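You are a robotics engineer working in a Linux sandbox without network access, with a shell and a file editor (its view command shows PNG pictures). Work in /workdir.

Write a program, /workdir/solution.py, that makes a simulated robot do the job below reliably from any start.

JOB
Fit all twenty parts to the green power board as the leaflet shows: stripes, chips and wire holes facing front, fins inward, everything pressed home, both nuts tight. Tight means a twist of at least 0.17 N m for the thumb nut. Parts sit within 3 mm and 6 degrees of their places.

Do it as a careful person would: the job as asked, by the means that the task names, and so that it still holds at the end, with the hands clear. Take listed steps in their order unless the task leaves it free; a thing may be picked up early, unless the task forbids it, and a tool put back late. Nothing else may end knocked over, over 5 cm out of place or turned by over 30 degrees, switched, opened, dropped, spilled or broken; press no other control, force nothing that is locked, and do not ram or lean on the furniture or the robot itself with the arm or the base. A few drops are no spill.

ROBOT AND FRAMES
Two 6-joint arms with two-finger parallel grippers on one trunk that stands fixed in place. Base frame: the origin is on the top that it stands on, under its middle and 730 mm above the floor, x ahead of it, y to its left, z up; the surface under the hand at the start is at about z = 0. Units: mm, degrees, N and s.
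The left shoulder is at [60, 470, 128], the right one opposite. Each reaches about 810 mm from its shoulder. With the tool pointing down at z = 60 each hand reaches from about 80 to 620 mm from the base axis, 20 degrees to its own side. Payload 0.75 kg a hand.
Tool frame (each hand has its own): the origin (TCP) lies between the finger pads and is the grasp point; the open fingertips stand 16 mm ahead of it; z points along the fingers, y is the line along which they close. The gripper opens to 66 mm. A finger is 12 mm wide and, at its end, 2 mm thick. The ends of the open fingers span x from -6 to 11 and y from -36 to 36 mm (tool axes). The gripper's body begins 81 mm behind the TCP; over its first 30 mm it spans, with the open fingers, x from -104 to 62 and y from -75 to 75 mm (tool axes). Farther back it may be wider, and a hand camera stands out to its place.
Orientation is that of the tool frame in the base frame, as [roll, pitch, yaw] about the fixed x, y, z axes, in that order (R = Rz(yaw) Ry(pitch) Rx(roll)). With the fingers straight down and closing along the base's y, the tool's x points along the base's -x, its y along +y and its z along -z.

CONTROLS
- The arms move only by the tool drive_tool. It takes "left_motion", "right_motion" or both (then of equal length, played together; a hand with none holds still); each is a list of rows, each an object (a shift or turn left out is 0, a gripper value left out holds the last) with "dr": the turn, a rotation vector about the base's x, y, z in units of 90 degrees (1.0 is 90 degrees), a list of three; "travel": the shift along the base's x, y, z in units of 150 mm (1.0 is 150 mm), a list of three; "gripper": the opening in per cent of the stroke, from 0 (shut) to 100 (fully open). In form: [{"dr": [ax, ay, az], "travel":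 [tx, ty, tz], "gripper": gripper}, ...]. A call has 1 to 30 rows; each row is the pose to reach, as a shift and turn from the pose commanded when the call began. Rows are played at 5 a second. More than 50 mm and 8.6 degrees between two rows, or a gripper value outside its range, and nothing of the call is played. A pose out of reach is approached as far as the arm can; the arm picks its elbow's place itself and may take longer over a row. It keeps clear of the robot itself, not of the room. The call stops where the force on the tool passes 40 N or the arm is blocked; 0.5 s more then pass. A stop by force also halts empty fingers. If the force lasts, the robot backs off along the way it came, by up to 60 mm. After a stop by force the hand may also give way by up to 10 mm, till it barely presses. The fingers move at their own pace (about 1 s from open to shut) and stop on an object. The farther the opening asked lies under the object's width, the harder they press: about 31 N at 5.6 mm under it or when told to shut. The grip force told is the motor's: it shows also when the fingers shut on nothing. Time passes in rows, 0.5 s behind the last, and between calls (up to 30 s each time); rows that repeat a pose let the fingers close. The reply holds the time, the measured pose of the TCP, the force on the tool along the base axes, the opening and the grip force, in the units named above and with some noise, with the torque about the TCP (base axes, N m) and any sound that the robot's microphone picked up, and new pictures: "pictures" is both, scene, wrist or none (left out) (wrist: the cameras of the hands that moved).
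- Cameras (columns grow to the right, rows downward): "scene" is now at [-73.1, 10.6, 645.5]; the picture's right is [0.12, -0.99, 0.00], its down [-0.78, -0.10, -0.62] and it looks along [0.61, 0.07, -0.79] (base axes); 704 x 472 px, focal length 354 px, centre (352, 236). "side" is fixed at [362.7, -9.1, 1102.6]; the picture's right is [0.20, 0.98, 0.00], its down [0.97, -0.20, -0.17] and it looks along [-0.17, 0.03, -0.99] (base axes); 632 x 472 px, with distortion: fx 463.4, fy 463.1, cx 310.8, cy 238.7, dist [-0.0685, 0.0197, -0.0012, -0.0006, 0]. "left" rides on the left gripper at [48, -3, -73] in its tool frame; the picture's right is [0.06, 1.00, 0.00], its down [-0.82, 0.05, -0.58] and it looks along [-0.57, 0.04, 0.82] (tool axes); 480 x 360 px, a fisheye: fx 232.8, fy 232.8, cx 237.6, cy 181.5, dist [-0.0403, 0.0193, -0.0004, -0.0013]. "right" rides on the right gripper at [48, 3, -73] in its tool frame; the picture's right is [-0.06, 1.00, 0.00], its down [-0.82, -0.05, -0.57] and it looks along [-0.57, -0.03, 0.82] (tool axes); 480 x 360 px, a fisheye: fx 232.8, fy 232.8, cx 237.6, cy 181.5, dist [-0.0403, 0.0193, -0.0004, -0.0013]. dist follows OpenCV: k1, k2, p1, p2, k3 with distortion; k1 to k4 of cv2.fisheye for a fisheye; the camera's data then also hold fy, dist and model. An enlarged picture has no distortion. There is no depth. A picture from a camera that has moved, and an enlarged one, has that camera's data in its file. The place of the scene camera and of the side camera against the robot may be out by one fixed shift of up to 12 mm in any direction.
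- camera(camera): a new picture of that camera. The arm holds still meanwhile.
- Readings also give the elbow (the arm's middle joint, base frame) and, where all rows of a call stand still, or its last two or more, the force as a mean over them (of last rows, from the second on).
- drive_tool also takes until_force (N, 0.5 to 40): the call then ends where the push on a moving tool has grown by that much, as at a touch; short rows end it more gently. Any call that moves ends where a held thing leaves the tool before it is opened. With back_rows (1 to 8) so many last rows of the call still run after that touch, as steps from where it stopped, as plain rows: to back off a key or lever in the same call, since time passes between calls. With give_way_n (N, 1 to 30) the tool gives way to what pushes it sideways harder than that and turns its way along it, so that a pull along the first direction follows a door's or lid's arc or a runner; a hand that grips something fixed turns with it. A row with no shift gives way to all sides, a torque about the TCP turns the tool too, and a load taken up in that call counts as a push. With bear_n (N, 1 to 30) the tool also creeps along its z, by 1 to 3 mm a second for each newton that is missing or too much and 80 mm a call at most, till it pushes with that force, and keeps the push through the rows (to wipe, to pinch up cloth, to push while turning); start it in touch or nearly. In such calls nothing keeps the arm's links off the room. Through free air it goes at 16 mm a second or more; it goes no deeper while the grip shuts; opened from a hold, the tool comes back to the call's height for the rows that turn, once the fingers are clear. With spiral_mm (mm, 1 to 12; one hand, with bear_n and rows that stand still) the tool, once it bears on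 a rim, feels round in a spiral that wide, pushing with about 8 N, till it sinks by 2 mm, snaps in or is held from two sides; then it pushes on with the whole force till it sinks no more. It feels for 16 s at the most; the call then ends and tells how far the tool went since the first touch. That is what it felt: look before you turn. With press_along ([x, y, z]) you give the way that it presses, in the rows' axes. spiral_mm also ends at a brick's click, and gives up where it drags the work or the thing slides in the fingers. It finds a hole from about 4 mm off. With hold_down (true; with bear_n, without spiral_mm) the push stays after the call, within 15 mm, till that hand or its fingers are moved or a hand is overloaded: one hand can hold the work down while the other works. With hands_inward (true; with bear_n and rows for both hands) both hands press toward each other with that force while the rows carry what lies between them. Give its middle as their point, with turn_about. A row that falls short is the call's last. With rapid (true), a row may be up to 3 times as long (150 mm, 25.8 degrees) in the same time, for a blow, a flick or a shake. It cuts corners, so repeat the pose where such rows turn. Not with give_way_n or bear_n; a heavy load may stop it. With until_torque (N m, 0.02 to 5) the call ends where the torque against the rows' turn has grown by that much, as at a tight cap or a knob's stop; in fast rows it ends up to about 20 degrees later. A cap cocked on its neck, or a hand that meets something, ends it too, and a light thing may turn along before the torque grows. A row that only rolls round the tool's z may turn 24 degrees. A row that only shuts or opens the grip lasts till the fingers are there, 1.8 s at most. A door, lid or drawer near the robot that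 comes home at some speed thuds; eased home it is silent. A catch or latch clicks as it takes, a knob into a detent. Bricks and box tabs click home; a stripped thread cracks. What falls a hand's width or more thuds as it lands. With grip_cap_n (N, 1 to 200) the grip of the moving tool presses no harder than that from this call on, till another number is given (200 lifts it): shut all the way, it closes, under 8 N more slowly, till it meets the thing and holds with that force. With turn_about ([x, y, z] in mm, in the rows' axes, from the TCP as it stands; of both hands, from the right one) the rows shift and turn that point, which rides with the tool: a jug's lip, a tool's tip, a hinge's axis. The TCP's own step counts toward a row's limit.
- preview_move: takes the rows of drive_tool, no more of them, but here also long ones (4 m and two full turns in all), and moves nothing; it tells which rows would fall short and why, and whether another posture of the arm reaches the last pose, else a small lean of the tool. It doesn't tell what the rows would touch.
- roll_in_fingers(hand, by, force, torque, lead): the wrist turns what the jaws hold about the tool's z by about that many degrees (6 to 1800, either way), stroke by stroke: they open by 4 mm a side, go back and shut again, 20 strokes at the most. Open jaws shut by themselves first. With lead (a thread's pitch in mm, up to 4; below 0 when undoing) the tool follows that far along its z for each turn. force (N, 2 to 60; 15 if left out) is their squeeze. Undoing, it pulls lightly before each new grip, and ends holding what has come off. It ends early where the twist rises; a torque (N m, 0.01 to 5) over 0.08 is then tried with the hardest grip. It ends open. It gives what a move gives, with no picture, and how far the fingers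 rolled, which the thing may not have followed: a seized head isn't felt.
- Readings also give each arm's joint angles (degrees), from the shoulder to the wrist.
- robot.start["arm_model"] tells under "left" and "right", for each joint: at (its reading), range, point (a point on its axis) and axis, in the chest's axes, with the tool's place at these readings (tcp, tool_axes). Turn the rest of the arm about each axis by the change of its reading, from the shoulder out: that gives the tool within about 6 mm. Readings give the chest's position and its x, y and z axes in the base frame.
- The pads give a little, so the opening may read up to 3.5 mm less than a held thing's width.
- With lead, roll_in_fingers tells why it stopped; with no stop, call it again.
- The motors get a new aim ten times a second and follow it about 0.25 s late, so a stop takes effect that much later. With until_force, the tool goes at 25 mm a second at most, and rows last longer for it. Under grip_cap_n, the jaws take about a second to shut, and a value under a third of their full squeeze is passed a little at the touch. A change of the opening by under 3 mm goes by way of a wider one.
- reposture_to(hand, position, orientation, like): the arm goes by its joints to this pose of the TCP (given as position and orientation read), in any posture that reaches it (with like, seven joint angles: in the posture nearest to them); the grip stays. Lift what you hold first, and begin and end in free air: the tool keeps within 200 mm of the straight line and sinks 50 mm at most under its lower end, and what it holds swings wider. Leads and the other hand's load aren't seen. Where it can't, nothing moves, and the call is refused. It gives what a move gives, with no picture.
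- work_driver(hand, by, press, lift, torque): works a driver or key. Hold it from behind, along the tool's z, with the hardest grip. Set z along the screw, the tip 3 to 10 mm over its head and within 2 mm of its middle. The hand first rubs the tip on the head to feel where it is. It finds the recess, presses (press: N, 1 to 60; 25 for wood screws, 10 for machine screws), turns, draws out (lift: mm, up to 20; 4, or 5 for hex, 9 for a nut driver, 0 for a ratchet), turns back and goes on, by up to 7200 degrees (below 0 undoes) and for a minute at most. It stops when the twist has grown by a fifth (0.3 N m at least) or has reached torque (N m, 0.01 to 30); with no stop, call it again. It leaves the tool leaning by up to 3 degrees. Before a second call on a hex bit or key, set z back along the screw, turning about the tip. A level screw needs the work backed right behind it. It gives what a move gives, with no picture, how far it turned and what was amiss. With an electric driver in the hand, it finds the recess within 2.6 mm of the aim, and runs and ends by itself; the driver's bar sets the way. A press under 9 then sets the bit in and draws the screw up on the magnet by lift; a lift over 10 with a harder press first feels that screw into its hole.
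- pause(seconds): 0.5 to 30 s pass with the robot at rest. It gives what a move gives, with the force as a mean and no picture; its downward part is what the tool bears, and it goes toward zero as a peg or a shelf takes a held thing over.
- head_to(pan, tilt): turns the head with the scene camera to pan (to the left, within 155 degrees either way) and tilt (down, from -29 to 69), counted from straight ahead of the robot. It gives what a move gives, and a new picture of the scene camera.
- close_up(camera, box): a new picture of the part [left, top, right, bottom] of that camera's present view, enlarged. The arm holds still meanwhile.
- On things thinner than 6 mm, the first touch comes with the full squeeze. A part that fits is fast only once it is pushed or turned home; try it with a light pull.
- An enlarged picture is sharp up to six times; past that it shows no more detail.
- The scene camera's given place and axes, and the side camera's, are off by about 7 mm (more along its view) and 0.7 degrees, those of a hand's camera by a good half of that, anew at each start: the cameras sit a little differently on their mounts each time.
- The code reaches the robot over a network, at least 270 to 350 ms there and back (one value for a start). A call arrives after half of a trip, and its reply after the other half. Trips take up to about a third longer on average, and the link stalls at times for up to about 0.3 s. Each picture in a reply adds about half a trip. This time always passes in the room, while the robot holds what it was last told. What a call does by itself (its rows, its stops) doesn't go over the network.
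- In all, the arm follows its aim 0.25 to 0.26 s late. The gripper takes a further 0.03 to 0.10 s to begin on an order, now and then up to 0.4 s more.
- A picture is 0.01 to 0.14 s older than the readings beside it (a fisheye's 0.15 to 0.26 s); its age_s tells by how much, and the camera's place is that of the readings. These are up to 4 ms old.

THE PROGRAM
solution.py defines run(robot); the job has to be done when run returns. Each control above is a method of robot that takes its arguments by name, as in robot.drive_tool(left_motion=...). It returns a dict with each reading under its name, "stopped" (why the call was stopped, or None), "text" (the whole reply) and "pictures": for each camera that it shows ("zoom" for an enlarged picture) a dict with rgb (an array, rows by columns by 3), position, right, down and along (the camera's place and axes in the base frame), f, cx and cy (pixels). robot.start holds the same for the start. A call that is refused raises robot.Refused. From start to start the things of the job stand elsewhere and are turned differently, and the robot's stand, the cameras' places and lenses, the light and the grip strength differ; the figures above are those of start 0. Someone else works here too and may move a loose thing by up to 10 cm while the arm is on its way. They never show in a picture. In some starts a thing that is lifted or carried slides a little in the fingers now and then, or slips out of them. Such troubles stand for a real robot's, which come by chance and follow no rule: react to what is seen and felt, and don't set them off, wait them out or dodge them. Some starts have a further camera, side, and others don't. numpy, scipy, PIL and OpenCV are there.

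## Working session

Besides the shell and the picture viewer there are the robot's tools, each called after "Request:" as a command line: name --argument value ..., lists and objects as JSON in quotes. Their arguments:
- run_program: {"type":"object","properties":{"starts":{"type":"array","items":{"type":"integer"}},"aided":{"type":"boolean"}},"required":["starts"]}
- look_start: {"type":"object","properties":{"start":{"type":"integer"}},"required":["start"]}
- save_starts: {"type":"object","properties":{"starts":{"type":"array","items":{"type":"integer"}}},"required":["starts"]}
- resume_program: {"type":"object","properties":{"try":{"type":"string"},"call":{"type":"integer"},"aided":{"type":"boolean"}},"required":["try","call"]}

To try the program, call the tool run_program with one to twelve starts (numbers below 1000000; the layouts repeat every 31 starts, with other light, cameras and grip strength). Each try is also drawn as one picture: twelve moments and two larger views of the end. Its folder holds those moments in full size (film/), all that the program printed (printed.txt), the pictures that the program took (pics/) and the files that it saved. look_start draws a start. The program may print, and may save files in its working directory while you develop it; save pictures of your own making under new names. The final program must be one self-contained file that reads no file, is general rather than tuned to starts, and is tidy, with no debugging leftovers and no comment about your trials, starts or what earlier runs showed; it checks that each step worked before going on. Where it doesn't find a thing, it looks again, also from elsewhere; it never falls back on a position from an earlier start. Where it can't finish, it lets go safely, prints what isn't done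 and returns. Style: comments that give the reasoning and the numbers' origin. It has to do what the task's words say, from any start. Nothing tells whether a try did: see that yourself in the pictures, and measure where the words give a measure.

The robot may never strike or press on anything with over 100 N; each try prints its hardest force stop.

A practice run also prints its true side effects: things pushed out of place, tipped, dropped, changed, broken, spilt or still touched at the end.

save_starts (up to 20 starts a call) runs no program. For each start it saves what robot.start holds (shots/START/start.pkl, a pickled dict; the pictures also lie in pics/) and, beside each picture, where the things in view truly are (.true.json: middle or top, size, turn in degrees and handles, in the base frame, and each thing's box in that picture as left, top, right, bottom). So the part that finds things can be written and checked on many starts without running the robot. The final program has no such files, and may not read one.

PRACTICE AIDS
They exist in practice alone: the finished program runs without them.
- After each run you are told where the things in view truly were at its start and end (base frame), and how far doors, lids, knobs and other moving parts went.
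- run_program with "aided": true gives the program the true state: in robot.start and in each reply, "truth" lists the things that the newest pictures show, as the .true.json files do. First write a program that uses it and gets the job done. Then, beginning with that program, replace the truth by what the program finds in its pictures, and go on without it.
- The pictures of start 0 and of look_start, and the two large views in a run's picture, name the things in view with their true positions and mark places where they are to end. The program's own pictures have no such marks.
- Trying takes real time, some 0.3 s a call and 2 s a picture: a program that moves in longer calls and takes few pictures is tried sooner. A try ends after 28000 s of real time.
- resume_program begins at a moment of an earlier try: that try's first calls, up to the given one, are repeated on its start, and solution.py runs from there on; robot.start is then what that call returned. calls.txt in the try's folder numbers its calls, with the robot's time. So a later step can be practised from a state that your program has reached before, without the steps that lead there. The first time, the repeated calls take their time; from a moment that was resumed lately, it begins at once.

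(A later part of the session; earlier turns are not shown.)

```bash
cd /workdir; cat src/c_models.py src/e_kit.py
```

```text
# ------------------------------------------------------------------------------------------------
# The kit. Sizes were measured from enlarged pictures taken from several sides. The board's frame
# lies in the middle of its top face, x to the back and y to the left. A part's frame lies in the
# middle of the face that it stands on, and is parallel to the board's once the part is fitted.
# ------------------------------------------------------------------------------------------------

GREEN, FOAM, TABLE = (40, 92, 58), (105, 140, 168), (68, 108, 94)
WHITE, BLACK, HOLE, STEEL = (200, 205, 205), (36, 36, 40), (12, 12, 14), (145, 152, 165)
YELLOW, BLUE, NAVY, RED = (185, 165, 35), (35, 75, 160), (38, 46, 85), (150, 42, 48)
LIME, BROWN, BRASS, COPPER = (48, 140, 70), (128, 64, 40), (120, 100, 25), (150, 95, 50)


def relay():
    return [box(P('relay.x', 10), P('relay.y', 15), (0, P('relay.h', 22)), BLACK, P('relay.b', 1))]


def film_capacitor():
    return [box(P('film.x', 7.5), P('film.y', 16), (0, P('film.h', 25)), YELLOW, P('film.b', 1))]


def large_transformer():
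    top = P('lT.h', 44)
    return [box(P('lT.bx', 20), P('lT.by', 20), (0, P('lT.bh', 4)), BLACK, P('lT.bb', 0.6)),
            box(P('lT.x', 9), P('lT.y', 26.7), (P('lT.z', 4), top - 0.2), BLACK, P('lT.b', 1)),
            box(P('lT.tx', 6), P('lT.ty', 27), (4, top), YELLOW, 0.2),
            box(P('lT.cx', 22), P('lT.cy', 18), (P('lT.c0', 11), P('lT.c1', 36)), YELLOW, P('lT.cb', 4))]


def small_transformer():
    top = P('sT.h', 25)
    return [box(P('sT.bx', 12.5), P('sT.by', 11), (0, P('sT.bh', 3)), BLACK, P('sT.bb', 0.6)),
            box(P('sT.x', 5.5), P('sT.y', 13.2), (P('sT.z', 3), top - 0.2), BLACK, P('sT.b', 1)),
            box(P('sT.tx', 3.5), P('sT.ty', 13.5), (3, top), BLUE, 0.2),
            box(P('sT.cx', 12), P('sT.cy', 9), (P('sT.c0', 7), P('sT.c1', 20)), BLUE, P('sT.cb', 2.5))]


def choke():
    r, w, b, inner = P('chk.r', 17.8), P('chk.w', 9), P('chk.b', 1.5), P('chk.i', 7)
    loop = [(r, w - b), (r - b, w), (inner + b, w), (inner, w - b)]
    wire = Solid([(x, j * P('chk.t', 0.7), k * z) for x, z in loop for j in (-1, 1) for k in (-1, 1)], COPPER)
    ring = [wire.moved(pose(yaw=P('chk.a', 0) * 3 + k * 360 / 22)) for k in range(22)]
    ring.append(turned([(P('chk.cr', 16.3), k * P('chk.cw', 7.5)) for k in (-1, 1)], (60, 115, 75), traced=False))
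    return [box(P('chk.bx', 10), P('chk.by', 16), (0, P('chk.bh', 3)), WHITE, P('chk.bb', 0.6)),
            *[s.moved(pose(0, 0, P('chk.z', 21), pitch=90)) for s in ring]]


def striped_capacitor():
    r, h, b, s = P('cap.r', 15), P('cap.h', 45), P('cap.b', 1.2), P('cap.s', 26)
    stripe = [(r + 0.1, P('cap.s0', 3)), (r + 0.1, h - b), (r - b + 0.1, h + 0.05)]
    return [turned([(r, 0), (r, h - b), (r - b, h)], NAVY),
            turned(stripe, WHITE, start=180 - s, end=180 + s, sides=8),
            flat(np.vstack([arc(r - b + 0.1, h + 0.05, 180 - s, 180 + s, 8), [(-1, 0, h + 0.05)]]), WHITE),
            disc(0, 0, h + 0.06, P('cap.d', 11.5), (170, 174, 184), 2)]


def heat_sink():
    """Fins towards -x; the two transistors sit on the back."""
    y, h, back = P('hs.y', 45), P('hs.h', 42), P('hs.back', 12)
    return [box((P('hs.front', -12), back), y, (h - 1.2, h), STEEL, 0.3),
            box((-12, back), y, (0, h - 1.3), STEEL, traced=False),
            *[box((back, P('hs.tx', 16.5)), (k * P('hs.t0', 14), k * P('hs.t1', 30)), (P('hs.tz0', 10), P('hs.tz1', 31)),
                  BLACK, 0.6) for k in (-1, 1)]]


def fan():
    side = P('fan.w', 7.5)
    hubs = [disc(0, 0, side, P('fan.hub', 8), WHITE).moved(pose(0, 0, 25, roll=r)) for r in (-90, 90)]
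    return [box(P('fan.x', 25), side, (0, P('fan.h', 50)), BLACK), *hubs]


def clamp_bar():
    h = P('bar.h', 9)
    return [box(P('bar.x', 20), P('bar.y', 46), (0, h), BROWN),
            *[disc(0, k * P('bar.hy', 30), h, P('bar.hr', 3), HOLE) for k in (-1, 1)]]


def thumb_nut():
    r, h, b = P('nut.r', 11.2), P('nut.h', 16), P('nut.b', 0.6)
    return [turned([(r, P('nut.z', 6)), (r, h - b), (r - b, h)], BLACK),
            turned([(P('nut.n', 6), 0), (P('nut.n', 6), 6)], BLACK, traced=False),
            disc(0, 0, h, P('nut.hole', 3), HOLE)]


def fuse():
    """Its frame lies in the middle of its axis."""
    r, end, cap = P('fuse.r', 5.1), P('fuse.l', 19), P('fuse.c', 10.5)
    caps = [turned([(r, k * cap), (r, k * (end - 0.6)), (r - 0.6, k * end)], STEEL, traced=False) for k in (-1, 1)]
    tube = turned([(P('fuse.t', 4.9), -cap), (P('fuse.t', 4.9), cap)], (200, 195, 175))
    return [s.moved(pose(roll=90)) for s in (tube, *caps)]


def terminal_block():
    x, h = P('term.x', 7), P('term.h', 16)
    wires = [patch(0, k * P('term.p', 7.6), x, P('term.wh', 3), P('term.ww', 2.5), HOLE).moved(pose(0, 0, P('term.wz', 6), pitch=-90))
             for k in (-1, 0, 1)]
    screws = [disc(P('term.sx', 0), k * P('term.p', 7.6), h + P('term.sz', 0.3), P('term.sr', 2.3), STEEL) for k in (-1, 0, 1)]
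    return [box(x, P('term.y', 12.5), (0, h), LIME, P('term.b', 0.8)), *wires, *screws]


def blue_card():
    t = P('card.t', 0.8)
    return [box(t, P('blue.y', 25), (0, P('blue.h', 30)), BLUE, 0.2),
            box((P('card.cx', -3.3), -t), (P('blue.c0', -6), P('blue.c1', 14)), (P('blue.cz0', 12), P('blue.cz1', 20)), BLACK, 0.5)]


def red_card():
    t = P('card.t', 0.8)
    return [box(t, P('red.y', 19), (0, P('red.h', 30)), RED, 0.2),
            box((P('card.cx', -3.3), -t), (P('red.c0', -5), P('red.c1', 11)), (P('red.cz0', 12), P('red.cz1', 20)), BLACK, 0.5)]


def board():
    solids = [box(P('pcb.x', 100), P('pcb.y', 140), (-1.6, 0), GREEN),
              box(106, 146, (-10, -2), (60, 62, 68), traced=False),
              box(118, 158, (-20, -10), (105, 112, 125), traced=False)]
    line = P('pcb.line', 0.3)

    def pads(x, y, places):
        for dx, dy in places:
            solids.extend([disc(x + dx, y + dy, 0, P('pcb.ring', 3), (165, 170, 170), 3), disc(x + dx, y + dy, 0, P('pcb.hole', 1.55), HOLE, 4)])

    def printed(x, y, half_x, half_y, places):
        solids.extend([patch(x, y, 0, half_x + line, half_y + line, WHITE), patch(x, y, 0, half_x - line, half_y - line, GREEN, 2)])
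        pads(x, y, places)

    for y in (115, 73, 31, -11):
        r = P('pcb.capr', 16)
        solids += [disc(-70, y, 0, r + line, WHITE),
                   flat(arc(r - line, 0, -P('pcb.capa', 125), P('pcb.capa', 125), 32) + (-70, y, 0), GREEN, 2)]
        pads(-70, y, [(-5, 0), (5, 0)])
    for y in (100, 42):
        printed(-22, y, P('pcb.fx', 8.5), P('pcb.fy', 17), [(0, -13.5), (0, 13.5)])
    for x in (26, 74):
        printed(x, 60, P('pcb.hx', 13), P('pcb.hy', 46), [(0, -36), (0, 36)])
    printed(-12, -16, P('pcb.sx', 13.5), P('pcb.sy', 14.5), itertools.product((-10, 10), (-8, 8)))
    printed(62, -36, P('pcb.lx', 23), P('pcb.ly', 28), itertools.product((-17, 17), (-15, 15)))
    printed(74, -109, P('pcb.cx', 12), P('pcb.cy', 19), [(0, -12), (0, 12)])
    printed(28, -109, P('pcb.rx', 11), P('pcb.ry', 16), [(6, 11), (-6, 11), (0, -11)])
    for y in (P('post.y0', 30), P('post.y1', 90)):
        r, h, s, top = P('post.r', 4), P('post.h', 40), P('post.s', 2.5), P('post.top', 62)
        solids += [s.moved(pose(P('post.x', 50), y)) for s in (
            turned([(r, 0), (r, h)], BRASS, sides=6), turned([(s, h), (s, top - s), (0.7 * s, top - 0.3 * s), (0.1, top)], WHITE, sides=16))]
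    for k in (-1, 1):
        x0, x1, x2, y0, y1, h = P('g.x0', 18), P('g.x1', 25.5), P('g.x2', 28.5), P('g.y0', 8), P('g.y1', 11), P('g.h', 14)
        walls = [box((k * x1, k * x2), y1, (0, h), WHITE, P('g.b', 0.7))]
        walls += [box((k * x0, k * x1), (j * y0, j * y1), (0, h), WHITE, P('g.b', 0.7)) for j in (-1, 1)]
        solids += [s.moved(pose(P('g.x', 50), P('g.y', 124))) for s in walls]

    def socket(x, y, half_x, half_y, height, wall_x, wall_y, colour):
        solids.extend([box((x - half_x, x + half_x), (y - half_y, y + half_y), (0, height), colour),
                       patch(x, y, height, half_x - wall_x, half_y - wall_y, np.array(colour) * 0.4)])

    socket(P('sb.x', -14), P('sb.y', -100), P('s.hx', 5), P('sb.hy', 26), P('s.h', 8), P('s.wx', 3.5), P('s.wy', 4), WHITE)
    socket(P('sr.x', -47), P('sr.y', -94), P('s.hx', 5), P('sr.hy', 20), P('s.h', 8), P('s.wx', 3.5), P('s.wy', 4), WHITE)
    socket(P('st.x', -79), P('st.y', -118), P('st.hx', 8), P('st.hy', 13), P('st.h', 9), P('st.wx', 3), P('st.wy', 3), LIME)
    for k in (-1, 1):
        y0, y1, h = P('cl.y0', 11.5), P('cl.y1', 17.5), P('cl.h', 13)
        clip = [box((j * P('cl.x0', 5.3), j * P('cl.x1', 7.3)), (k * y0, k * y1), (0, h), BRASS, 0.4) for j in (-1, 1)]
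        clip += [box(6, (k * y0, k * y1), (0, P('cl.z', 3)), BRASS),
                 box(P('cl.sx', 3), (k * P('cl.s0', 19.6), k * P('cl.s1', 21.6)), (0, P('cl.sh', 10)), BRASS, 0.4)]
        solids += [s.moved(pose(P('cl.x', -79), P('cl.y', -65))) for s in clip]
    for k in (-1, 1):
        solids.append(box(11, (k * 136, k * 158), (-10, P('knob.h', 12)), RED, traced=False))
    return solids


def finger():
    """The finger on the tool's +y side with the grip shut: a wedge that meets the other at its tip."""
    tip = [(P('f.near', 7.3), 0, 16), (P('f.far', -2.4), 0, 16)]
    root = [(x, y, -25) for x in (P('f.nx', 16), P('f.fx', -16.5)) for y in (P('f.ny', 4), P('f.oy', 18))]
    knuckle = turned([(12, 6.5), (12, 28)], BLACK, traced=False, sides=16).moved(pose(13.5, 0, -49, roll=-90))
    shank = Solid([(x, y, z) for x, y0, z in ((16.5, 3.3, -24), (-17, 3.3, -24), (21, 6, -60), (-30, 6, -55), (21, 6, -80), (-21, 6, -80))
                   for y in (y0, 20 if z > -30 else 36)], BLACK, traced=False)
    return [Solid(tip + root, BLACK), knuckle, shank]


def finger_pair(opening):
    right = finger()
    left = [s.moved(np.diag([1, -1, 1, 1.0])) for s in right]
    return [s.moved(pose(y=opening / 2)) for s in right] + [s.moved(pose(y=-opening / 2)) for s in left]


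def gripper_body():
    """What stands behind the fingers: the body as the robot's data give it, and the camera."""
    return [box((-104, 62), 75, (-111, -81), BLACK), box((32, 76), 23, (-105, -62), BLACK)]


def mat(half_x, half_y):
    """Its frame lies in the middle of the foam's top face."""
    return [box(half_x, half_y, (P('mat.z', -10), 0), FOAM), box(half_x, half_y, (-14, P('mat.z', -10)), BLACK, traced=False)]
# ------------------------------------------------------------------------------------------------
# The twenty parts, in the leaflet's order
# ------------------------------------------------------------------------------------------------

BOARD_HEIGHT, MAT_HEIGHT = 22.0, 14.0          # top faces of the board and of the foam, over the table


class Trouble(Exception):
    """A step didn't work."""


class Part:
    """One part and how it is handled.

    side    the arm that handles it, which is also its mat's side
    rest    its pose on its mat, as the kit is packed
    place   its pose on the board
    widths  its width between the fingers for each turn of the hand about its z that gives a firm
            hold, the best first; at 0 the fingers close along its y
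    height  how high on it the fingertips grip
    travel  how far it goes down from the first touch to its place
    push    the force that presses it home
    snaps   whether it is heard to snap in
    stop    how far over its place it comes to rest when pressed: a nut is screwed down the rest
    """

    def __init__(self, name, solids, side, rest, place, widths, height, travel=6.0, push=10.0, snaps=False, stop=0.0):
        self.name, self.shape, self.side, self.rest, self.place = name, Shape(solids), side, rest, place
        self.widths, self.height, self.travel = widths, height, travel
        self.push, self.snaps, self.stop = push, snaps, stop
        self.top = self.shape.points[:, 2].max()
        self.T, self.state = None, 'loose'

    def grip(self, turn, lean):
        """The tool's pose in the part's frame. Leaning towards its camera, the hand reaches farther."""
        return pose(z=self.height, yaw=turn) @ pose(pitch=-lean) @ DOWN @ inv(TIPS)


def kit():
    round_cap, round_nut = dict.fromkeys((90, 60, 120, 30, 150, 0), 30), dict.fromkeys((135, 90, 0, 45), 23)
    caps = [(-95.3, 0, -11), (-31.4, 180, 31), (32.3, 90, 73), (96.1, 0, 115)]
    return [
        Part('relay', relay(), 'right', pose(-78, -81), pose(28, -109), {0: 30, 90: 20}, 8),
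        Part('small transformer', small_transformer(), 'right', pose(-12, -84.5), pose(-12, -16), {0: 27, 90: 24}, 11),
        Part('right film capacitor', film_capacitor(), 'left', pose(-37, 25.5), pose(-22, 42), {0: 32, 90: 15}, 9, push=15),
        Part('left film capacitor', film_capacitor(), 'left', pose(-37, 94.6), pose(-22, 100), {0: 32, 90: 15}, 9, push=15),
        Part('terminal block', terminal_block(), 'right', pose(-78, -4), pose(-80, -118, 10), {0: 24, 90: 14}, 5, 8, 15, True),
        Part('fuse', fuse(), 'right', pose(-78, 77, 12), pose(-82, -64, 9.2), {90: 9.6}, -4, 7, 15, True),
        Part('ring choke', choke(), 'right', pose(66, -52, yaw=-90), pose(74, -109), {90: 18}, 28),
        Part('large transformer', large_transformer(), 'right', pose(66, 36), pose(62, -36), {90: 41.5}, 23),
        Part('fan', fan(), 'left', pose(93, -71, yaw=-90), pose(50, 125), {0: 15}, 32, 17.5),
        Part('rear heat sink', heat_sink(), 'left', pose(21.2, 65.5), pose(74, 60), {90: 24}, 24),
        Part('front heat sink', heat_sink(), 'left', pose(21.2, -65.5), pose(26, 60, yaw=180), {90: 24}, 24),
        Part('clamp bar', clamp_bar(), 'left', pose(93, 50), pose(50, 60, 42), {90: 40}, 2.5, 20.5, 8),
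        Part('right thumb nut', thumb_nut(), 'left', pose(-37, -99), pose(50, 30, 51), round_nut, 6, 11.5, 6, stop=4.5),
        Part('left thumb nut', thumb_nut(), 'left', pose(-37, -39), pose(50, 90, 51), round_nut, 6, 11.5, 6, stop=4.5),
        *[Part(f'striped capacitor {k + 1}', striped_capacitor(), 'left', pose(-98, y, yaw=yaw), pose(-70, to), round_cap, 24, 6.5, 15, True)
          for k, (y, yaw, to) in enumerate(caps)],
        Part('red card', red_card(), 'right', pose(-14, -12.2, yaw=180), pose(-47, -94, 10), {90: 1.7}, 25, 8, 15, True),
        Part('blue card', blue_card(), 'right', pose(-10.4, 72.2), pose(-14, -100, 10), {90: 1.7}, 25, 8, 15, True),
    ]
```

```bash
cd /workdir; cat src/d_arm.py
```

```text
# ------------------------------------------------------------------------------------------------
# One arm. Its readings lie up to 25 mm and 7 degrees from the truth, but steadily so: the hand's
# camera measures the difference, and it is kept as an error of the joint angles.
# ------------------------------------------------------------------------------------------------

JOINTS = [0, 1, 3, 4, 5, 6]                    # the third of the seven readings never moves
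DOWN = pose(yaw=180, roll=180)                 # fingers down, closing along y, camera in front
TIPS = pose(2.5, 0, 16)                        # the middle between the fingertips, in the tool frame
FULL_OPENING = 66.0
WIDE = (80, 10, 400, 330)                      # the part of a hand's picture that looks past the fingers
# Friction stops each joint this far short of its aim (the shoulder's share grows with the reach),
# and the arm's weight pulls the joints off their aims by about the second set of angles.
PLAY, PLAY_PER_MM = np.array([0.1, 0.3, 0.4, 0.2, 0.25, 0.2]), np.array([0, 0.0015, 0, 0, 0, 0])
USUAL_SAG = np.array([0, 0.7, 0.55, -0.1, -0.2, 0])
# The joints' springs in N mm per square degree, so that force x (mm per degree) / this is degrees.
STIFFNESS = np.array([13.0, 80.0, 70.0, 10.0, 11.0, 3.2])


class Link:
    """The robot, with its newest readings."""

    def __init__(self, robot):
        self.robot, self.reading = robot, robot.start

    def call(self, name, **arguments):
        reply = getattr(self.robot, name)(**arguments)
        if 'left_position' in reply:
            self.reading = reply
        dbg_call(name, arguments, reply)  #DBG
        return reply

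    def close_up(self, camera, pixels, size, least):
        """An enlarged picture that holds the pixels, at least `least` wide."""
        middle = (pixels.min(0) + pixels.max(0)) / 2
        half = np.minimum(np.maximum(np.ptp(pixels, axis=0), least), size) / 2
        middle = np.clip(middle, half, size - half)
        frame = [int(round(v)) for v in np.r_[middle - half, middle + half]]
        return self.call('close_up', camera=camera, box=frame)['pictures']['zoom']


@functools.lru_cache(maxsize=64)
def fingers(opening):
    return Shape(finger_pair(opening))


@functools.lru_cache(maxsize=64)
def hand_skin(opening):
    wedges, knuckles, shanks = (finger_pair(opening)[k::3] for k in range(3))
    return np.vstack([skin(wedges, 10), skin(knuckles, 1), skin(shanks, 3), skin(gripper_body(), 6)])


def blend(samples, q):
    """A smooth blend of (joint angles, value) samples that passes through the last one."""
    if not samples:
        return np.zeros(6)
    seen, values = (np.array(v) for v in zip(*samples[-60:]))

    def likeness(a, b, width):
        return np.exp(-0.5 * (((a[:, None] - b) / (width * np.array([1, 1, 1, 1, 1, 2]))) ** 2).sum(2))

    weights = np.linalg.solve(4 + likeness(seen, seen, 45) + 0.1 * np.eye(len(seen)), values)
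    here, last = (4 + likeness(np.array([q, seen[-1]]), seen, 45)) @ weights
    return here + (values[-1] - last) * likeness(q[None], seen[-1:], 25)[0, 0]


class Arm:
    def __init__(self, link, side):
        self.link, self.side = link, side
        start = link.reading
        model, chest = start['arm_model'][side], np.array(start['chest position'])
        self.rest, self.limits = np.array(model['at'])[JOINTS], np.array(model['range'])[JOINTS]
        self.points, self.axes = np.array(model['point'])[JOINTS] + chest, np.array(model['axis'])[JOINTS]
        self.axes /= norm(self.axes, axis=1)[:, None]
        self.rest_tool = pose(*(np.array(model['tcp']) + chest))
        self.rest_tool[:3, :3] = Rotation.from_matrix(np.array(model['tool_axes']).T).as_matrix()
        self.lens = {k: v for k, v in start['pictures'][side].items() if k != 'rgb'}
        self.lens_size = np.array(start['pictures'][side]['rgb'].shape[1::-1])
        self.mount = inv(self.read()) @ camera_pose(self.lens)
        self.fixes = []           # (joint angles as read, their error) of each look
        self.sag, self.sags = USUAL_SAG, []      # as it is now, and (joint angles, sag) at earlier stops
        self.command = pose(*self.get('position') + (0, 0, 3)) @ DOWN    # as far as the rows tell
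        self.adrift = False       # whether a stop has left the command unsure
        self.heard = ''           # sounds since this was last emptied
        self.held = None          # (shape, pose in the tool frame) of what the fingers hold

    # Kinematics

    def forward(self, q, jacobian=False):
        T, axes, points = np.eye(4), [], []
        for axis, point, angle in zip(self.axes, self.points, q - self.rest):
            axes.append(T[:3, :3] @ axis)
            points.append(apply(T, point))
            turn = step(np.r_[point, axis * angle])
            turn[:3, 3] -= turn[:3, :3] @ point
            T = T @ turn
        T = T @ self.rest_tool
        if jacobian:
            return T, np.r_[np.radians(np.cross(axes, T[:3, 3] - points)).T, np.transpose(axes)]
        return T

    def solve(self, T, q=None):
        """Joint angles for a pose, from a guess or in the usual posture; None if there are none."""
        if q is None:
            heading = np.degrees(np.arctan2(*(T[1::-1, 3] - self.points[0, 1::-1])))
            sense = np.sign(self.axes[0, 2])
            q = np.array([sense * heading, 10, 90, 0, 70, sense * wrap(heading - yaw_of(T @ DOWN))])
        for _ in range(40):
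            now, jacobian = self.forward(q, True)
            miss = np.r_[T[:3, 3] - now[:3, 3], unstep(T @ inv(now))[3:]]
            if norm(miss) < 1e-3:
                return np.r_[q[:5], wrap(q[5])]
            change = np.linalg.solve(jacobian, miss)
            q = q + change * min(1, 15 / np.abs(change).max())
        return None

    def get(self, name):
        return np.array(self.link.reading[f'{self.side}_{name}'])

    def read(self):
        return pose(*self.get('position'), *self.get('orientation')[::-1])

    def joints(self):
        q = self.get('joint angles')[JOINTS]
        exact = self.solve(self.read(), q)
        return q if exact is None else exact

    def error(self, q):
        return blend(self.fixes, q)

    def tool(self):
        """Where the tool truly is, as far as is known."""
        q = self.joints()
        return self.forward(q + self.error(q))

    def aim(self, T):
        """The joint readings at which the tool truly has the pose T; None if it's out of reach."""
        true = self.solve(T)
        if true is None:
            return None
        q = true - self.error(true - self.error(true))
        inside = (q > self.limits[:, 0] + 2) & (q < self.limits[:, 1] - 2)
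        return q if inside.all() else None

    # Moves

    def rows(self, path):
        return [{'travel': ((T[:3, 3] - self.command[:3, 3]) / 150).tolist(),
                 'dr': (unstep(T @ inv(self.command))[3:] / 90).tolist()} for T in path]

    def drive(self, path, opening=None, **options):
        """Commands a list of poses, five a second."""
        for first in range(0, len(path), 25):
            rows, trail = self.rows(path[first:first + 25]), self.commanded() - self.joints()
            if opening is not None:
                rows[0]['gripper'] = float(np.clip(100 * opening / FULL_OPENING, 0, 100))
            reply = self.link.call('drive_tool', **{self.side + '_motion': rows}, **options)
            self.heard += str(reply.get('heard', ''))
            self.command = path[first + len(rows) - 1]
            # After a stop the command keeps about the lead that it had; after bearing it still presses.
            if reply['stopped'] or any('out of reach' in key for key in reply):
                self.command, self.adrift = self.forward(self.joints() + trail), True
                break
            if 'bear_n' in options:
                self.command, self.adrift = self.forward(self.pressing(options['bear_n'], TIPS[:3, 3])), True
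        return reply

    def regain_command(self):
        """Rows only tell changes. In free air, a move to a pose in full makes the command known again."""
        T = self.forward(self.joints() - self.sag)
        turn = Rotation.from_matrix(T[:3, :3]).as_euler('xyz', degrees=True)
        try:
            self.link.call('reposture_to', hand=self.side, position=T[:3, 3].tolist(), orientation=turn.tolist(),
                           like=self.get('joint angles').tolist())
        except self.link.robot.Refused:
            return
        self.command, self.adrift = T, False

    def commanded(self):
        q = self.solve(self.command, self.joints())
        return self.joints() if q is None else q

    def between(self, q0, q1, share):
        """A pose on the straight way. The hand turns as its joints would, so the wrist can't wind past its stop."""
        T = self.forward(q0 + share * (q1 - q0))
        T[:3, 3] = (1 - share) * self.forward(q0)[:3, 3] + share * self.forward(q1)[:3, 3]
        return T

    def line(self, q0, q1, pace):
        """Rows from q0 to q1 that start and end gently, at most `pace` mm and 8 degrees apart."""
        marks = [self.between(q0, q1, s) for s in np.linspace(0, 1, 9)]
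        angle = 8 * max(norm(unstep(b @ inv(a))[3:]) for a, b in zip(marks, marks[1:]))
        count = int(np.ceil(1.3 * max(norm(marks[-1][:3, 3] - marks[0][:3, 3]) / pace, angle / 8, 0.1)))
        return [self.between(q0, q1, 0.5 * t + 0.5 * t * t * (3 - 2 * t)) for t in np.arange(1, count + 1) / count]

    def needed(self, T):
        q = self.aim(T)
        if q is None:
            raise Trouble('out of reach')
        return q

    def clears_itself(self, T):
        """Whether the hand can come down on T without meeting the arm's own base."""
        outward = np.r_[T[:2, 3] - self.points[0, :2], 0]
        if norm(outward) > 280:
            return True
        # The command may lie some millimetres lower and nearer than the pose that it brings about.
        joints = [self.aim(pose(*(shift - 5 * outward / norm(outward))) @ T) for shift in ((0, 0, 105), (0, 0, 50), (0, 0, -6))]
        if any(q is None for q in joints):
            return False
        path = self.line(self.commanded(), joints[0], 45)[::4] + [self.forward(q) for q in joints]
        reply = self.link.call('preview_move', **{self.side + '_motion': self.rows(path)})
        return not any('fall short' in key for key in reply)

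    def lead(self, q, change):
        """What a command needs beyond the angles q for the joints to go on the way of `change`."""
        reach = norm(self.forward(q)[:2, 3] - self.points[0, :2])
        return np.clip(change / 0.1, -1, 1) * (PLAY + PLAY_PER_MM * reach) - self.sag

    def move(self, T, opening=None, pace=45.0, free=True):
        """Goes straight to the true pose T.

        The first row takes up the joints' play, so that all of them set off together. A short move
        through `free` air shows how far the sag was misjudged.
        """
        if free and self.adrift:
            self.regain_command()
        q0, q1 = self.joints(), self.needed(T)
        early, late = self.solve(self.between(q0, q1, 0.05), q0), self.solve(self.between(q0, q1, 0.95), q1)
        if early is None or late is None:
            raise Trouble('out of reach')
        start = q0 + self.lead(q0, 20 * (early - q0))
        far = np.abs(q1 - q0)[:3].max() > 15
        if far:
            self.sags.append((q0, self.sag))
            weights = [np.exp(-0.5 * (norm((q - q1)[1:3]) / 15) ** 2) for q, _ in self.sags]
            self.sag = np.average([USUAL_SAG] + [sag for _, sag in self.sags], 0, [0.1] + weights)
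        path = self.line(self.commanded(), start, 45) + self.line(start, q1 + self.lead(q1, 20 * (q1 - late)), pace)
        reply = self.drive(path + path[-1:] * int(far), opening)
        if free and not far and not reply['stopped']:
            self.sag = self.sag + 0.5 * np.minimum(np.abs(q1 - q0) / 0.1, 1) * np.clip(self.joints() - q1, -0.6, 0.6)
        note('    moved', unstep(inv(T @ DOWN) @ self.tool() @ DOWN), 'sag', self.sag, 'far' if far else '')  #DBG
        return reply

    def pressing(self, force, point):
        """The command with which the hand bears down with this force, at a point in the tool frame.

        Each joint is bent by just what that force asks of it, so that nothing is pushed sideways.
        """
        q = self.joints()
        tool, jacobian = self.forward(q, True)
        lever = apply(tool, point) - tool[:3, 3]
        sinking = -(jacobian[2] + np.radians(np.cross(jacobian[3:].T, lever)[:, 2]))
        return q - self.sag + force * sinking / STIFFNESS

    def press(self, force, point=TIPS[:3, 3], opening=None):
        path = self.line(self.commanded(), self.pressing(force, point), 5)
        return self.drive(path + path[-1:] * 2, opening)

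    def roll(self, angle, pace=20.0, **options):
        """Turns the last joint alone, clockwise from above for a positive angle."""
        turns = np.linspace(0, angle, int(np.ceil(abs(angle) / pace)) + 1)[1:]
        return self.drive([self.command @ pose(yaw=a) for a in turns], **options)

    def grip(self, opening, **options):
        return self.drive([self.command], opening, **options)

    # Looks

    def view(self, points=None):
        """A picture of the hand's camera: a wide one, or an enlarged one of points in the tool frame."""
        if points is None:
            pixels = np.reshape(WIDE, (2, 2))
        else:
            p = apply(inv(self.mount), points)
            radius = np.hypot(p[:, 0], p[:, 1])[:, None] + 1e-9
            pixels = self.lens['f'] * p[:, :2] / radius * np.arctan2(radius, p[:, 2:]) + (self.lens['cx'], self.lens['cy'])
            pixels = np.clip(np.vstack([pixels - 12, pixels + 12]), WIDE[:2], WIDE[2:])
        picture = self.link.close_up(self.side, pixels, self.lens_size, 80)
        return View(picture, self.tool() @ self.mount)

    def carried(self, tool):
        """The fingers and what they hold, for the tool at a given pose."""
        things = [(fingers(round(float(self.get('opening')))), tool)]
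        return things + ([(self.held[0], tool @ self.held[1])] if self.held else [])

    def measure_mount(self):
        """The camera sits some millimetres off its stated place; the fingertips show by how much."""
        view = self.view(apply(TIPS, [(x, y, z) for x in (-15, 15) for y in (-40, 40) for z in (0, -30)]))
        view.T = self.mount
        tips = Shape(finger_pair(float(self.get('opening'))))
        fit = Fit([view], [(tips, np.eye(4))], [], self.mount, [4, 4, 5, 0.15, 0.15, 0.3])
        dbg_fit('mount', fit, view)  #DBG
        if fit.quality > 0.6:
            self.mount = inv(fit.move) @ self.mount
        return fit.quality > 0.6

    def take_bearings(self, things, pivot):
        """Looks at things whose poses are known and learns where the tool is. Gives the picture."""
        view, q = self.view(), self.joints()
        cover = self.carried(view.T @ inv(self.mount))
        near = self.fixes and np.abs(q - self.fixes[-1][0]).max() < 15
        doubts = [[1.5, 1.5, 2, 0.7, 0.7, 0.7]] if near else []
        fit, move = None, np.eye(4)
        for doubt in doubts + ([[4, 4, 4, 1.5, 1.5, 1.5]] if self.fixes else []):
            fit = Fit([view], things, cover, pivot, doubt)
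            if fit.quality > 0.65:
                break
        if not fit or fit.quality <= 0.65:
            for _, rough in find(view, things, pivot, 45, range(-9, 10, 3), 1.8, cover=cover)[:3]:
                other = Fit([view], [(shape, rough @ T) for shape, T in things], cover, rough @ pivot, [3, 3, 9, 3, 3, 2.5])
                if not fit or other.quality > fit.quality:
                    fit, move = other, rough
                if fit.quality > 0.65:
                    break
        dbg_fit('bearings', fit, view, unstep(inv(pivot) @ fit.move @ move @ pivot))  #DBG
        if fit.quality < 0.5 or fit.count < 60:
            return None
        view.T = inv(fit.move @ move) @ view.T
        true = self.solve(view.T @ inv(self.mount), q)
        if true is None:
            return None
        self.fixes.append((q, wrap(true - q)))
        return view
```

```bash
cd /workdir; cat src/f_job.py
```

```text
# ------------------------------------------------------------------------------------------------
# The job. All poses are in one world frame: the base frame as the head's camera sees it, levelled
# on the board.
# ------------------------------------------------------------------------------------------------

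CLEAR = 108.0              # height at which things cross the table; the highest part ends at 90
ROLL = 150.0               # how far the wrist rolls either way in a stroke; its stops lie at 175
TIGHT = 0.34               # N m: twice the twist asked for, since the reading holds the wrist's friction too


def raised(T, by):
    return pose(z=by) @ T


def corners(shape, T, margin=0.0):
    low, high = shape.points.min(0) - margin, shape.points.max(0) + margin
    return apply(T, list(itertools.product(*zip(low, high))))


class Job:
    def __init__(self, robot):
        self.link = Link(robot)
        self.arms = {side: Arm(self.link, side) for side in ('left', 'right')}
        self.parts = kit()
        self.board, self.board_T = Shape(board()), None
        self.mats = {'left': Shape(mat(125, 122.5)), 'right': Shape(mat(100, 110))}
        self.mat_T = {}
        self.head = self.eye = None

    def dump(self):  #DBG
        return dict(arms={s: {k: v for k, v in a.__dict__.items() if k not in ('link', 'held')} for s, a in self.arms.items()}, held={s: a.held and ([p.shape for p in self.parts].index(a.held[0]), a.held[1]) for s, a in self.arms.items()}, parts=[(p.T, p.state) for p in self.parts], rest={k: getattr(self, k) for k in ('board_T', 'mat_T', 'head', 'eye')}, n=DBG.n)  #DBG

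    # What stands where

    def on_mat(self, side, but=None):
        return [(self.mats[side], self.mat_T[side])] + [
            (p.shape, p.T) for p in self.parts if p.side == side and p.state == 'loose' and p is not but]

    def on_board(self, but=None):
        return [(self.board, self.board_T)] + [
            (p.shape.blank, p.T) for p in self.parts if p.state == 'fitted' and p is not but]

    def head_view(self, points):
        """An enlarged picture of the head's camera that holds the points."""
        p = apply(inv(self.eye), points)
        pixels = self.head['f'] * p[:, :2] / p[:, 2:] + (self.head['cx'], self.head['cy'])
        return View(self.link.close_up('scene', pixels, self.head['size'], self.head['size'] / 6), self.eye)

    def park(self, arm):
        """Up and outward, where the arm hides neither the board nor a mat from the head."""
        self.rise(arm)
        arm.move(pose(350, 500 if arm.side == 'left' else -500, 280) @ DOWN, opening=40)

    def survey(self):
        for arm in self.arms.values():
            self.park(arm)
            if not arm.measure_mount():
                raise Trouble('fingers not seen')
        picture = self.link.call('head_to', pan=0, tilt=56)['pictures']['scene']
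        self.head = {k: picture[k] for k in ('f', 'cx', 'cy')} | {'size': np.array(picture['rgb'].shape[1::-1])}
        self.eye = camera_pose(picture)

        T = self.search([(self.board, np.eye(4))], pose(340, 40, BOARD_HEIGHT), 110, range(-12, 13, 4), [3, 3, 10, 1, 1, 2])
        # The head's camera errs mostly along its view, and the board is level at a known height.
        ray = T[:3, 3] - self.eye[:3, 3]
        self.board_T = pose(*(T[:3, 3] + ray * (BOARD_HEIGHT - T[2, 3]) / ray[2]), yaw_of(T))
        self.eye = self.board_T @ inv(T) @ self.eye
        for side, y in (('left', 385), ('right', -290)):
            packed = [p for p in self.parts if p.side == side]
            things = [(self.mats[side], np.eye(4))] + [(p.shape, p.rest) for p in packed]
            T = self.search(things, pose(330, y, MAT_HEIGHT), 140, range(-48, 49, 4), [3, 3, 0.5, 0.1, 0.1, 3])
            self.mat_T[side] = pose(*T[:2, 3], MAT_HEIGHT, yaw_of(T))
            for part in packed:
                part.T = self.mat_T[side] @ part.rest
        note('board', unstep(self.board_T), {k: unstep(v) for k, v in self.mat_T.items()})  #DBG

    def search(self, things, about, reach, yaws, doubt):
        """The pose of a group of things that stands within `reach` of the pose `about`."""
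        def placed(T):
            return [(shape, T @ own) for shape, own in things]

        view = self.head_view(corners(things[0][0], about, reach) * (1, 1, 0))
        for _, move in find(view, placed(about), about, reach, yaws, 3.0)[:3]:
            T = move @ about
            close = self.head_view(np.vstack([corners(shape, own, 8) for shape, own in placed(T)]))
            fit = Fit([close], placed(T), [], T, doubt)
            dbg_fit('search', fit, close)  #DBG
            if fit.quality > 0.55:
                return fit.move @ T
        raise Trouble('not found')

    # Getting about

    def lowest(self, arm, tool):
        return min(corners(shape, T)[:, 2].min() if k else (T @ TIPS)[2, 3] - 4
                   for k, (shape, T) in enumerate(arm.carried(tool)))

    def rise(self, arm, height=CLEAR):
        tool = arm.tool()
        short = height - self.lowest(arm, tool)
        if short > 8:
            arm.move(raised(tool, short + 4), pace=25)

    def travel(self, arm, T, opening=None, height=CLEAR):
        """Up, across and down to T."""
        self.rise(arm, height)
        short = height - self.lowest(arm, T)
        if short > 8:
            arm.move(raised(T, short), opening)
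            return arm.move(T, pace=25)
        return arm.move(T, opening)

    def first_bearings(self, arm):
        """Looks at the board and at the mat from high enough for any error of the readings."""
        for things, T in ((self.on_board(), self.board_T @ pose(-40, 60 if arm.side == 'left' else -60)),
                          (self.on_mat(arm.side), self.mat_T[arm.side])):
            arm.move(pose(*(T[:3, 3] + (-40, 0, 160))) @ DOWN, opening=FULL_OPENING)
            if not arm.take_bearings(things, T):
                raise Trouble('no bearings')

    # Measuring parts

    def measure_part(self, arm, part, others, T, pivot, doubt, view=None):
        """Fits a part, thought to be at T, in the given picture of the hand's camera or in a close one."""
        tool = arm.tool()
        view = view or arm.view(apply(inv(tool), corners(part.shape, T, 4)))
        fit = Fit([view], [(part.shape, T)], others + arm.carried(tool)[:1], pivot, doubt)
        dbg_fit('part', fit, view)  #DBG
        return fit

    def measure_hold(self, arm, part, others, doubt):
        tool = arm.tool()
        fit = self.measure_part(arm, part, others, tool @ arm.held[1], tool @ TIPS, doubt)
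        arm.held = (part.shape, inv(tool) @ fit.move @ tool @ arm.held[1])
        note('  hold', unstep(inv(TIPS) @ arm.held[1] @ part.planned @ TIPS))  #DBG

    # Choosing a grip

    def grips(self, part):
        """The grips that suit a part both where it stands and at its place, the best first."""
        arm, place, found = self.arms[part.side], self.board_T @ part.place, []
        around = [(part.T, 14, self.on_mat(part.side, part)), (place, 8, self.on_board(part))]
        for rank, (turn, width) in enumerate(part.widths.items()):
            for half, lean in itertools.product((0, 180), (0,) if 'nut' in part.name else (0, 8, 15, 22, 30, -8, -15)):
                grip = part.grip(turn + half, lean)
                joints = [arm.aim(raised(T, h) @ grip) for T in (part.T, place) for h in (0, CLEAR + 8 - T[2, 3])]
                if any(q is None for q in joints):
                    continue
                room = min(gap(apply(T @ grip, hand_skin(round(width + play))), things) for T, play, things in around)
                # A nearly straight elbow makes the hand hard to steer; a lean tips the part when pressing.
                elbow, wrist = min(joints[0][2], joints[2][2]), max(abs(q[5]) for q in joints)
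                cost = (1.5 * rank + 0.1 * abs(lean) + 2 * max(0, 5 - room) + 0.25 * max(0, 50 - elbow)
                        + 0.02 * max(0, wrist - 90))
                if room > 0 and wrist < 168:
                    found.append((cost, grip, width, (turn + half, lean, round(room, 1), round(elbow))))
        return sorted(found, key=lambda f: f[0])

    def choose_grip(self, part):
        arm = self.arms[part.side]
        for _, grip, width, tag in self.grips(part):
            if arm.clears_itself(part.T @ grip):
                note('GRIP', part.name, tag)  #DBG
                return grip, width
        raise Trouble('no grip reaches it')

    # Fine moves

    def home_in(self, arm, goal, frame, aside, tries=3):
        """Moves until `frame`, a pose in the tool frame, is within `aside` of `goal` and 2 mm of its height."""
        for _ in range(tries):
            arm.move(goal @ inv(frame), pace=12)
            miss = unstep(inv(goal) @ arm.tool() @ frame)
            if norm(miss[:2]) < aside and abs(miss[2]) < 2:
                break

    def sight(self, arm, part):
        """Looks at the mat and at the part that is to be picked from it."""
        view = arm.take_bearings(self.on_mat(part.side), pose(*part.T[:3, 3]))
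        if not view:
            raise Trouble('no bearings')
        fit = self.measure_part(arm, part, self.on_mat(part.side, part), part.T, part.T, [1.5, 1.5, 0.3, 0.2, 0.2, 2], view)
        return fit

    def pick(self, part):
        arm = self.arms[part.side]
        grip, width = self.choose_grip(part)
        part.planned = grip  #DBG
        over = part.top - part.height
        self.travel(arm, raised(part.T @ grip, over + 24), min(width + 14, FULL_OPENING))
        fit = self.sight(arm, part)
        if fit.quality < 0.45:
            raise Trouble('not where it stood')
        part.T = fit.move @ part.T
        goal = pose(*(part.T @ grip @ TIPS)[:3, 3])
        frame = inv(part.T @ grip) @ goal
        self.home_in(arm, raised(goal, min(over + 4, 9)), frame, 3)
        self.sight(arm, part)
        self.home_in(arm, goal, frame, 1.3)
        arm.grip(0)
        off = unstep(inv(part.T @ grip @ TIPS) @ arm.tool() @ TIPS) * (1, 0, 1, 0, 1, 0)
        arm.held, part.state = (part.shape, inv(grip @ TIPS @ step(off) @ inv(TIPS))), 'held'
        note('  shut', off, 'width', width, arm.get('opening'))  #DBG
        arm.move(raised(arm.tool(), 25), pace=8, free=False)
        self.check_hold(arm)

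    def check_hold(self, arm):
        if arm.get('opening') < 0.3:
            raise Trouble('lost from the fingers')

    def sight_place(self, arm, part, doubt):
        self.check_hold(arm)
        if not arm.take_bearings(self.on_board(), pose(*(self.board_T @ part.place)[:2, 3], BOARD_HEIGHT)):
            raise Trouble('no bearings')
        self.measure_hold(arm, part, self.on_board(), doubt)

    def bring(self, part):
        arm, place = self.arms[part.side], self.board_T @ part.place
        self.travel(arm, raised(place, part.travel + 24) @ inv(arm.held[1]))
        self.sight_place(arm, part, [1.5, 0.8, 3, 1.5, 3, 1.5])

    def miss(self, arm, part):
        return unstep(inv(self.board_T @ part.place) @ arm.tool() @ arm.held[1])

    def sink(self, arm, part):
        """Lowers the part step by step till it is home or stands on something. Gives its height then."""
        height = self.miss(arm, part)[2]
        while True:
            goal = max(height - 7, part.stop - 1)
            arm.move(raised(self.board_T @ part.place, goal) @ inv(arm.held[1]), pace=5, free=False)
            before, height = height, self.miss(arm, part)[2]
            note('    sink', self.miss(arm, part), arm.get('force'))  #DBG
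            if height < part.stop + 1 or before - height < 2 or height - goal > 4:
                return height

    def insert(self, part):
        arm, place = self.arms[part.side], self.board_T @ part.place
        for spiral in (3, 4, 5):
            self.home_in(arm, raised(place, part.travel + 8), arm.held[1], 2)
            self.sight_place(arm, part, [0.7, 0.5, 1.5, 1, 1.5, 1])
            self.home_in(arm, raised(place, part.travel + 4), arm.held[1], 0.8, 4)
            arm.heard = ''
            if self.sink(arm, part) > part.travel - 2.5:
                arm.drive([arm.command] * 3, bear_n=part.push, spiral_mm=spiral, press_along=[0, 0, -1])
                note('    SPIRAL', self.miss(arm, part))  #DBG
            if self.miss(arm, part)[2] < part.travel - 2:
                self.sink(arm, part)
                for force in (part.push, 1.5 * part.push, 2 * part.push):
                    arm.press(force, arm.held[1][:3, 3])
                    note('    pressed', force, self.miss(arm, part), arm.get('mean force'), arm.heard)  #DBG
                    if 'snap' in arm.heard or not part.snaps:
                        break
                arm.press(4, arm.held[1][:3, 3])
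                self.measure_hold(arm, part, self.on_board(), [0.7, 0.5, 1.5, 1, 2, 1])
                note('    SEATED', self.miss(arm, part), arm.heard)  #DBG
                if self.miss(arm, part)[2] < part.stop + 2:
                    return
            note('    RETRY')  #DBG
            arm.move(raised(arm.tool(), part.travel + 10 - self.miss(arm, part)[2]), pace=6, free=False)
            self.sight_place(arm, part, [1.5, 0.8, 3, 1.5, 3, 1.5])
        raise Trouble('would not go in')

    def stroke(self, arm):
        """Turns the gripped nut as far as the wrist goes. Tells whether it became tight."""
        twist = 0.0
        while arm.joints()[5] > 8 - ROLL and arm.get('opening') > 15:
            if twist < 0.1 and not arm.roll(ROLL + arm.joints()[5], until_torque=0.15)['stopped']:
                break
            # A stop may have other causes, so the twist is read while the nut is turned on slowly.
            arm.roll(8, pace=3)
            twist, before = arm.get('ft_torque')[2], twist
            note('    twist', twist, arm.joints()[5], arm.get('opening'))  #DBG
            if min(twist, before) > TIGHT:
                return True
        return False

    def screw(self, part):
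        """Runs the nut down with strokes of the wrist. The robot's own rolling wanders off so low a nut."""
        arm, place = self.arms[part.side], self.board_T @ part.place
        height, arm.held = part.stop, None
        for _ in range(16):
            tight = self.stroke(arm)
            arm.press(0, opening=34)
            if not tight:
                arm.roll(arm.joints()[5] - ROLL)
            view = arm.take_bearings(self.on_board(), pose(*place[:2, 3], BOARD_HEIGHT))
            T = raised(place, height)
            fit = self.measure_part(arm, part, self.on_board(), T, T, [0.3, 0.3, 1.5, 0.5, 0.5, 0.1], view)
            height += fit.step[2]
            note('    nut at %.2f' % height, tight)  #DBG
            if tight and height < 1.2:
                return
            # The nut has to lie on the wrist's axis, which passes a little beside the fingertips' middle.
            goal = pose(*apply(place, (0, 0, height + 6.5)), yaw_of(arm.tool() @ DOWN))
            self.home_in(arm, goal, pose(z=TIPS[2, 3]) @ DOWN, 1.2, 4)
            arm.grip(0)
            arm.press(2)
        raise Trouble('would not screw down')

    def let_go(self, part):
        arm = self.arms[part.side]
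        if arm.held:
            arm.grip(arm.get('opening') + 9)
        arm.held, part.T, part.state = None, self.board_T @ part.place, 'fitted'
        arm.move(raised(arm.tool(), part.top - part.height + 12), pace=10, free=False)

    def inspect(self, part):
        arm, place = self.arms[part.side], self.board_T @ part.place
        view = arm.take_bearings(self.on_board(), pose(*place[:2, 3], BOARD_HEIGHT))
        fit = self.measure_part(arm, part, self.on_board(part), place, place, [1, 1, 2, 2, 2, 2], view)
        note('RESULT', part.name, 'q%.2f' % fit.quality, fit.step)  #DBG
```

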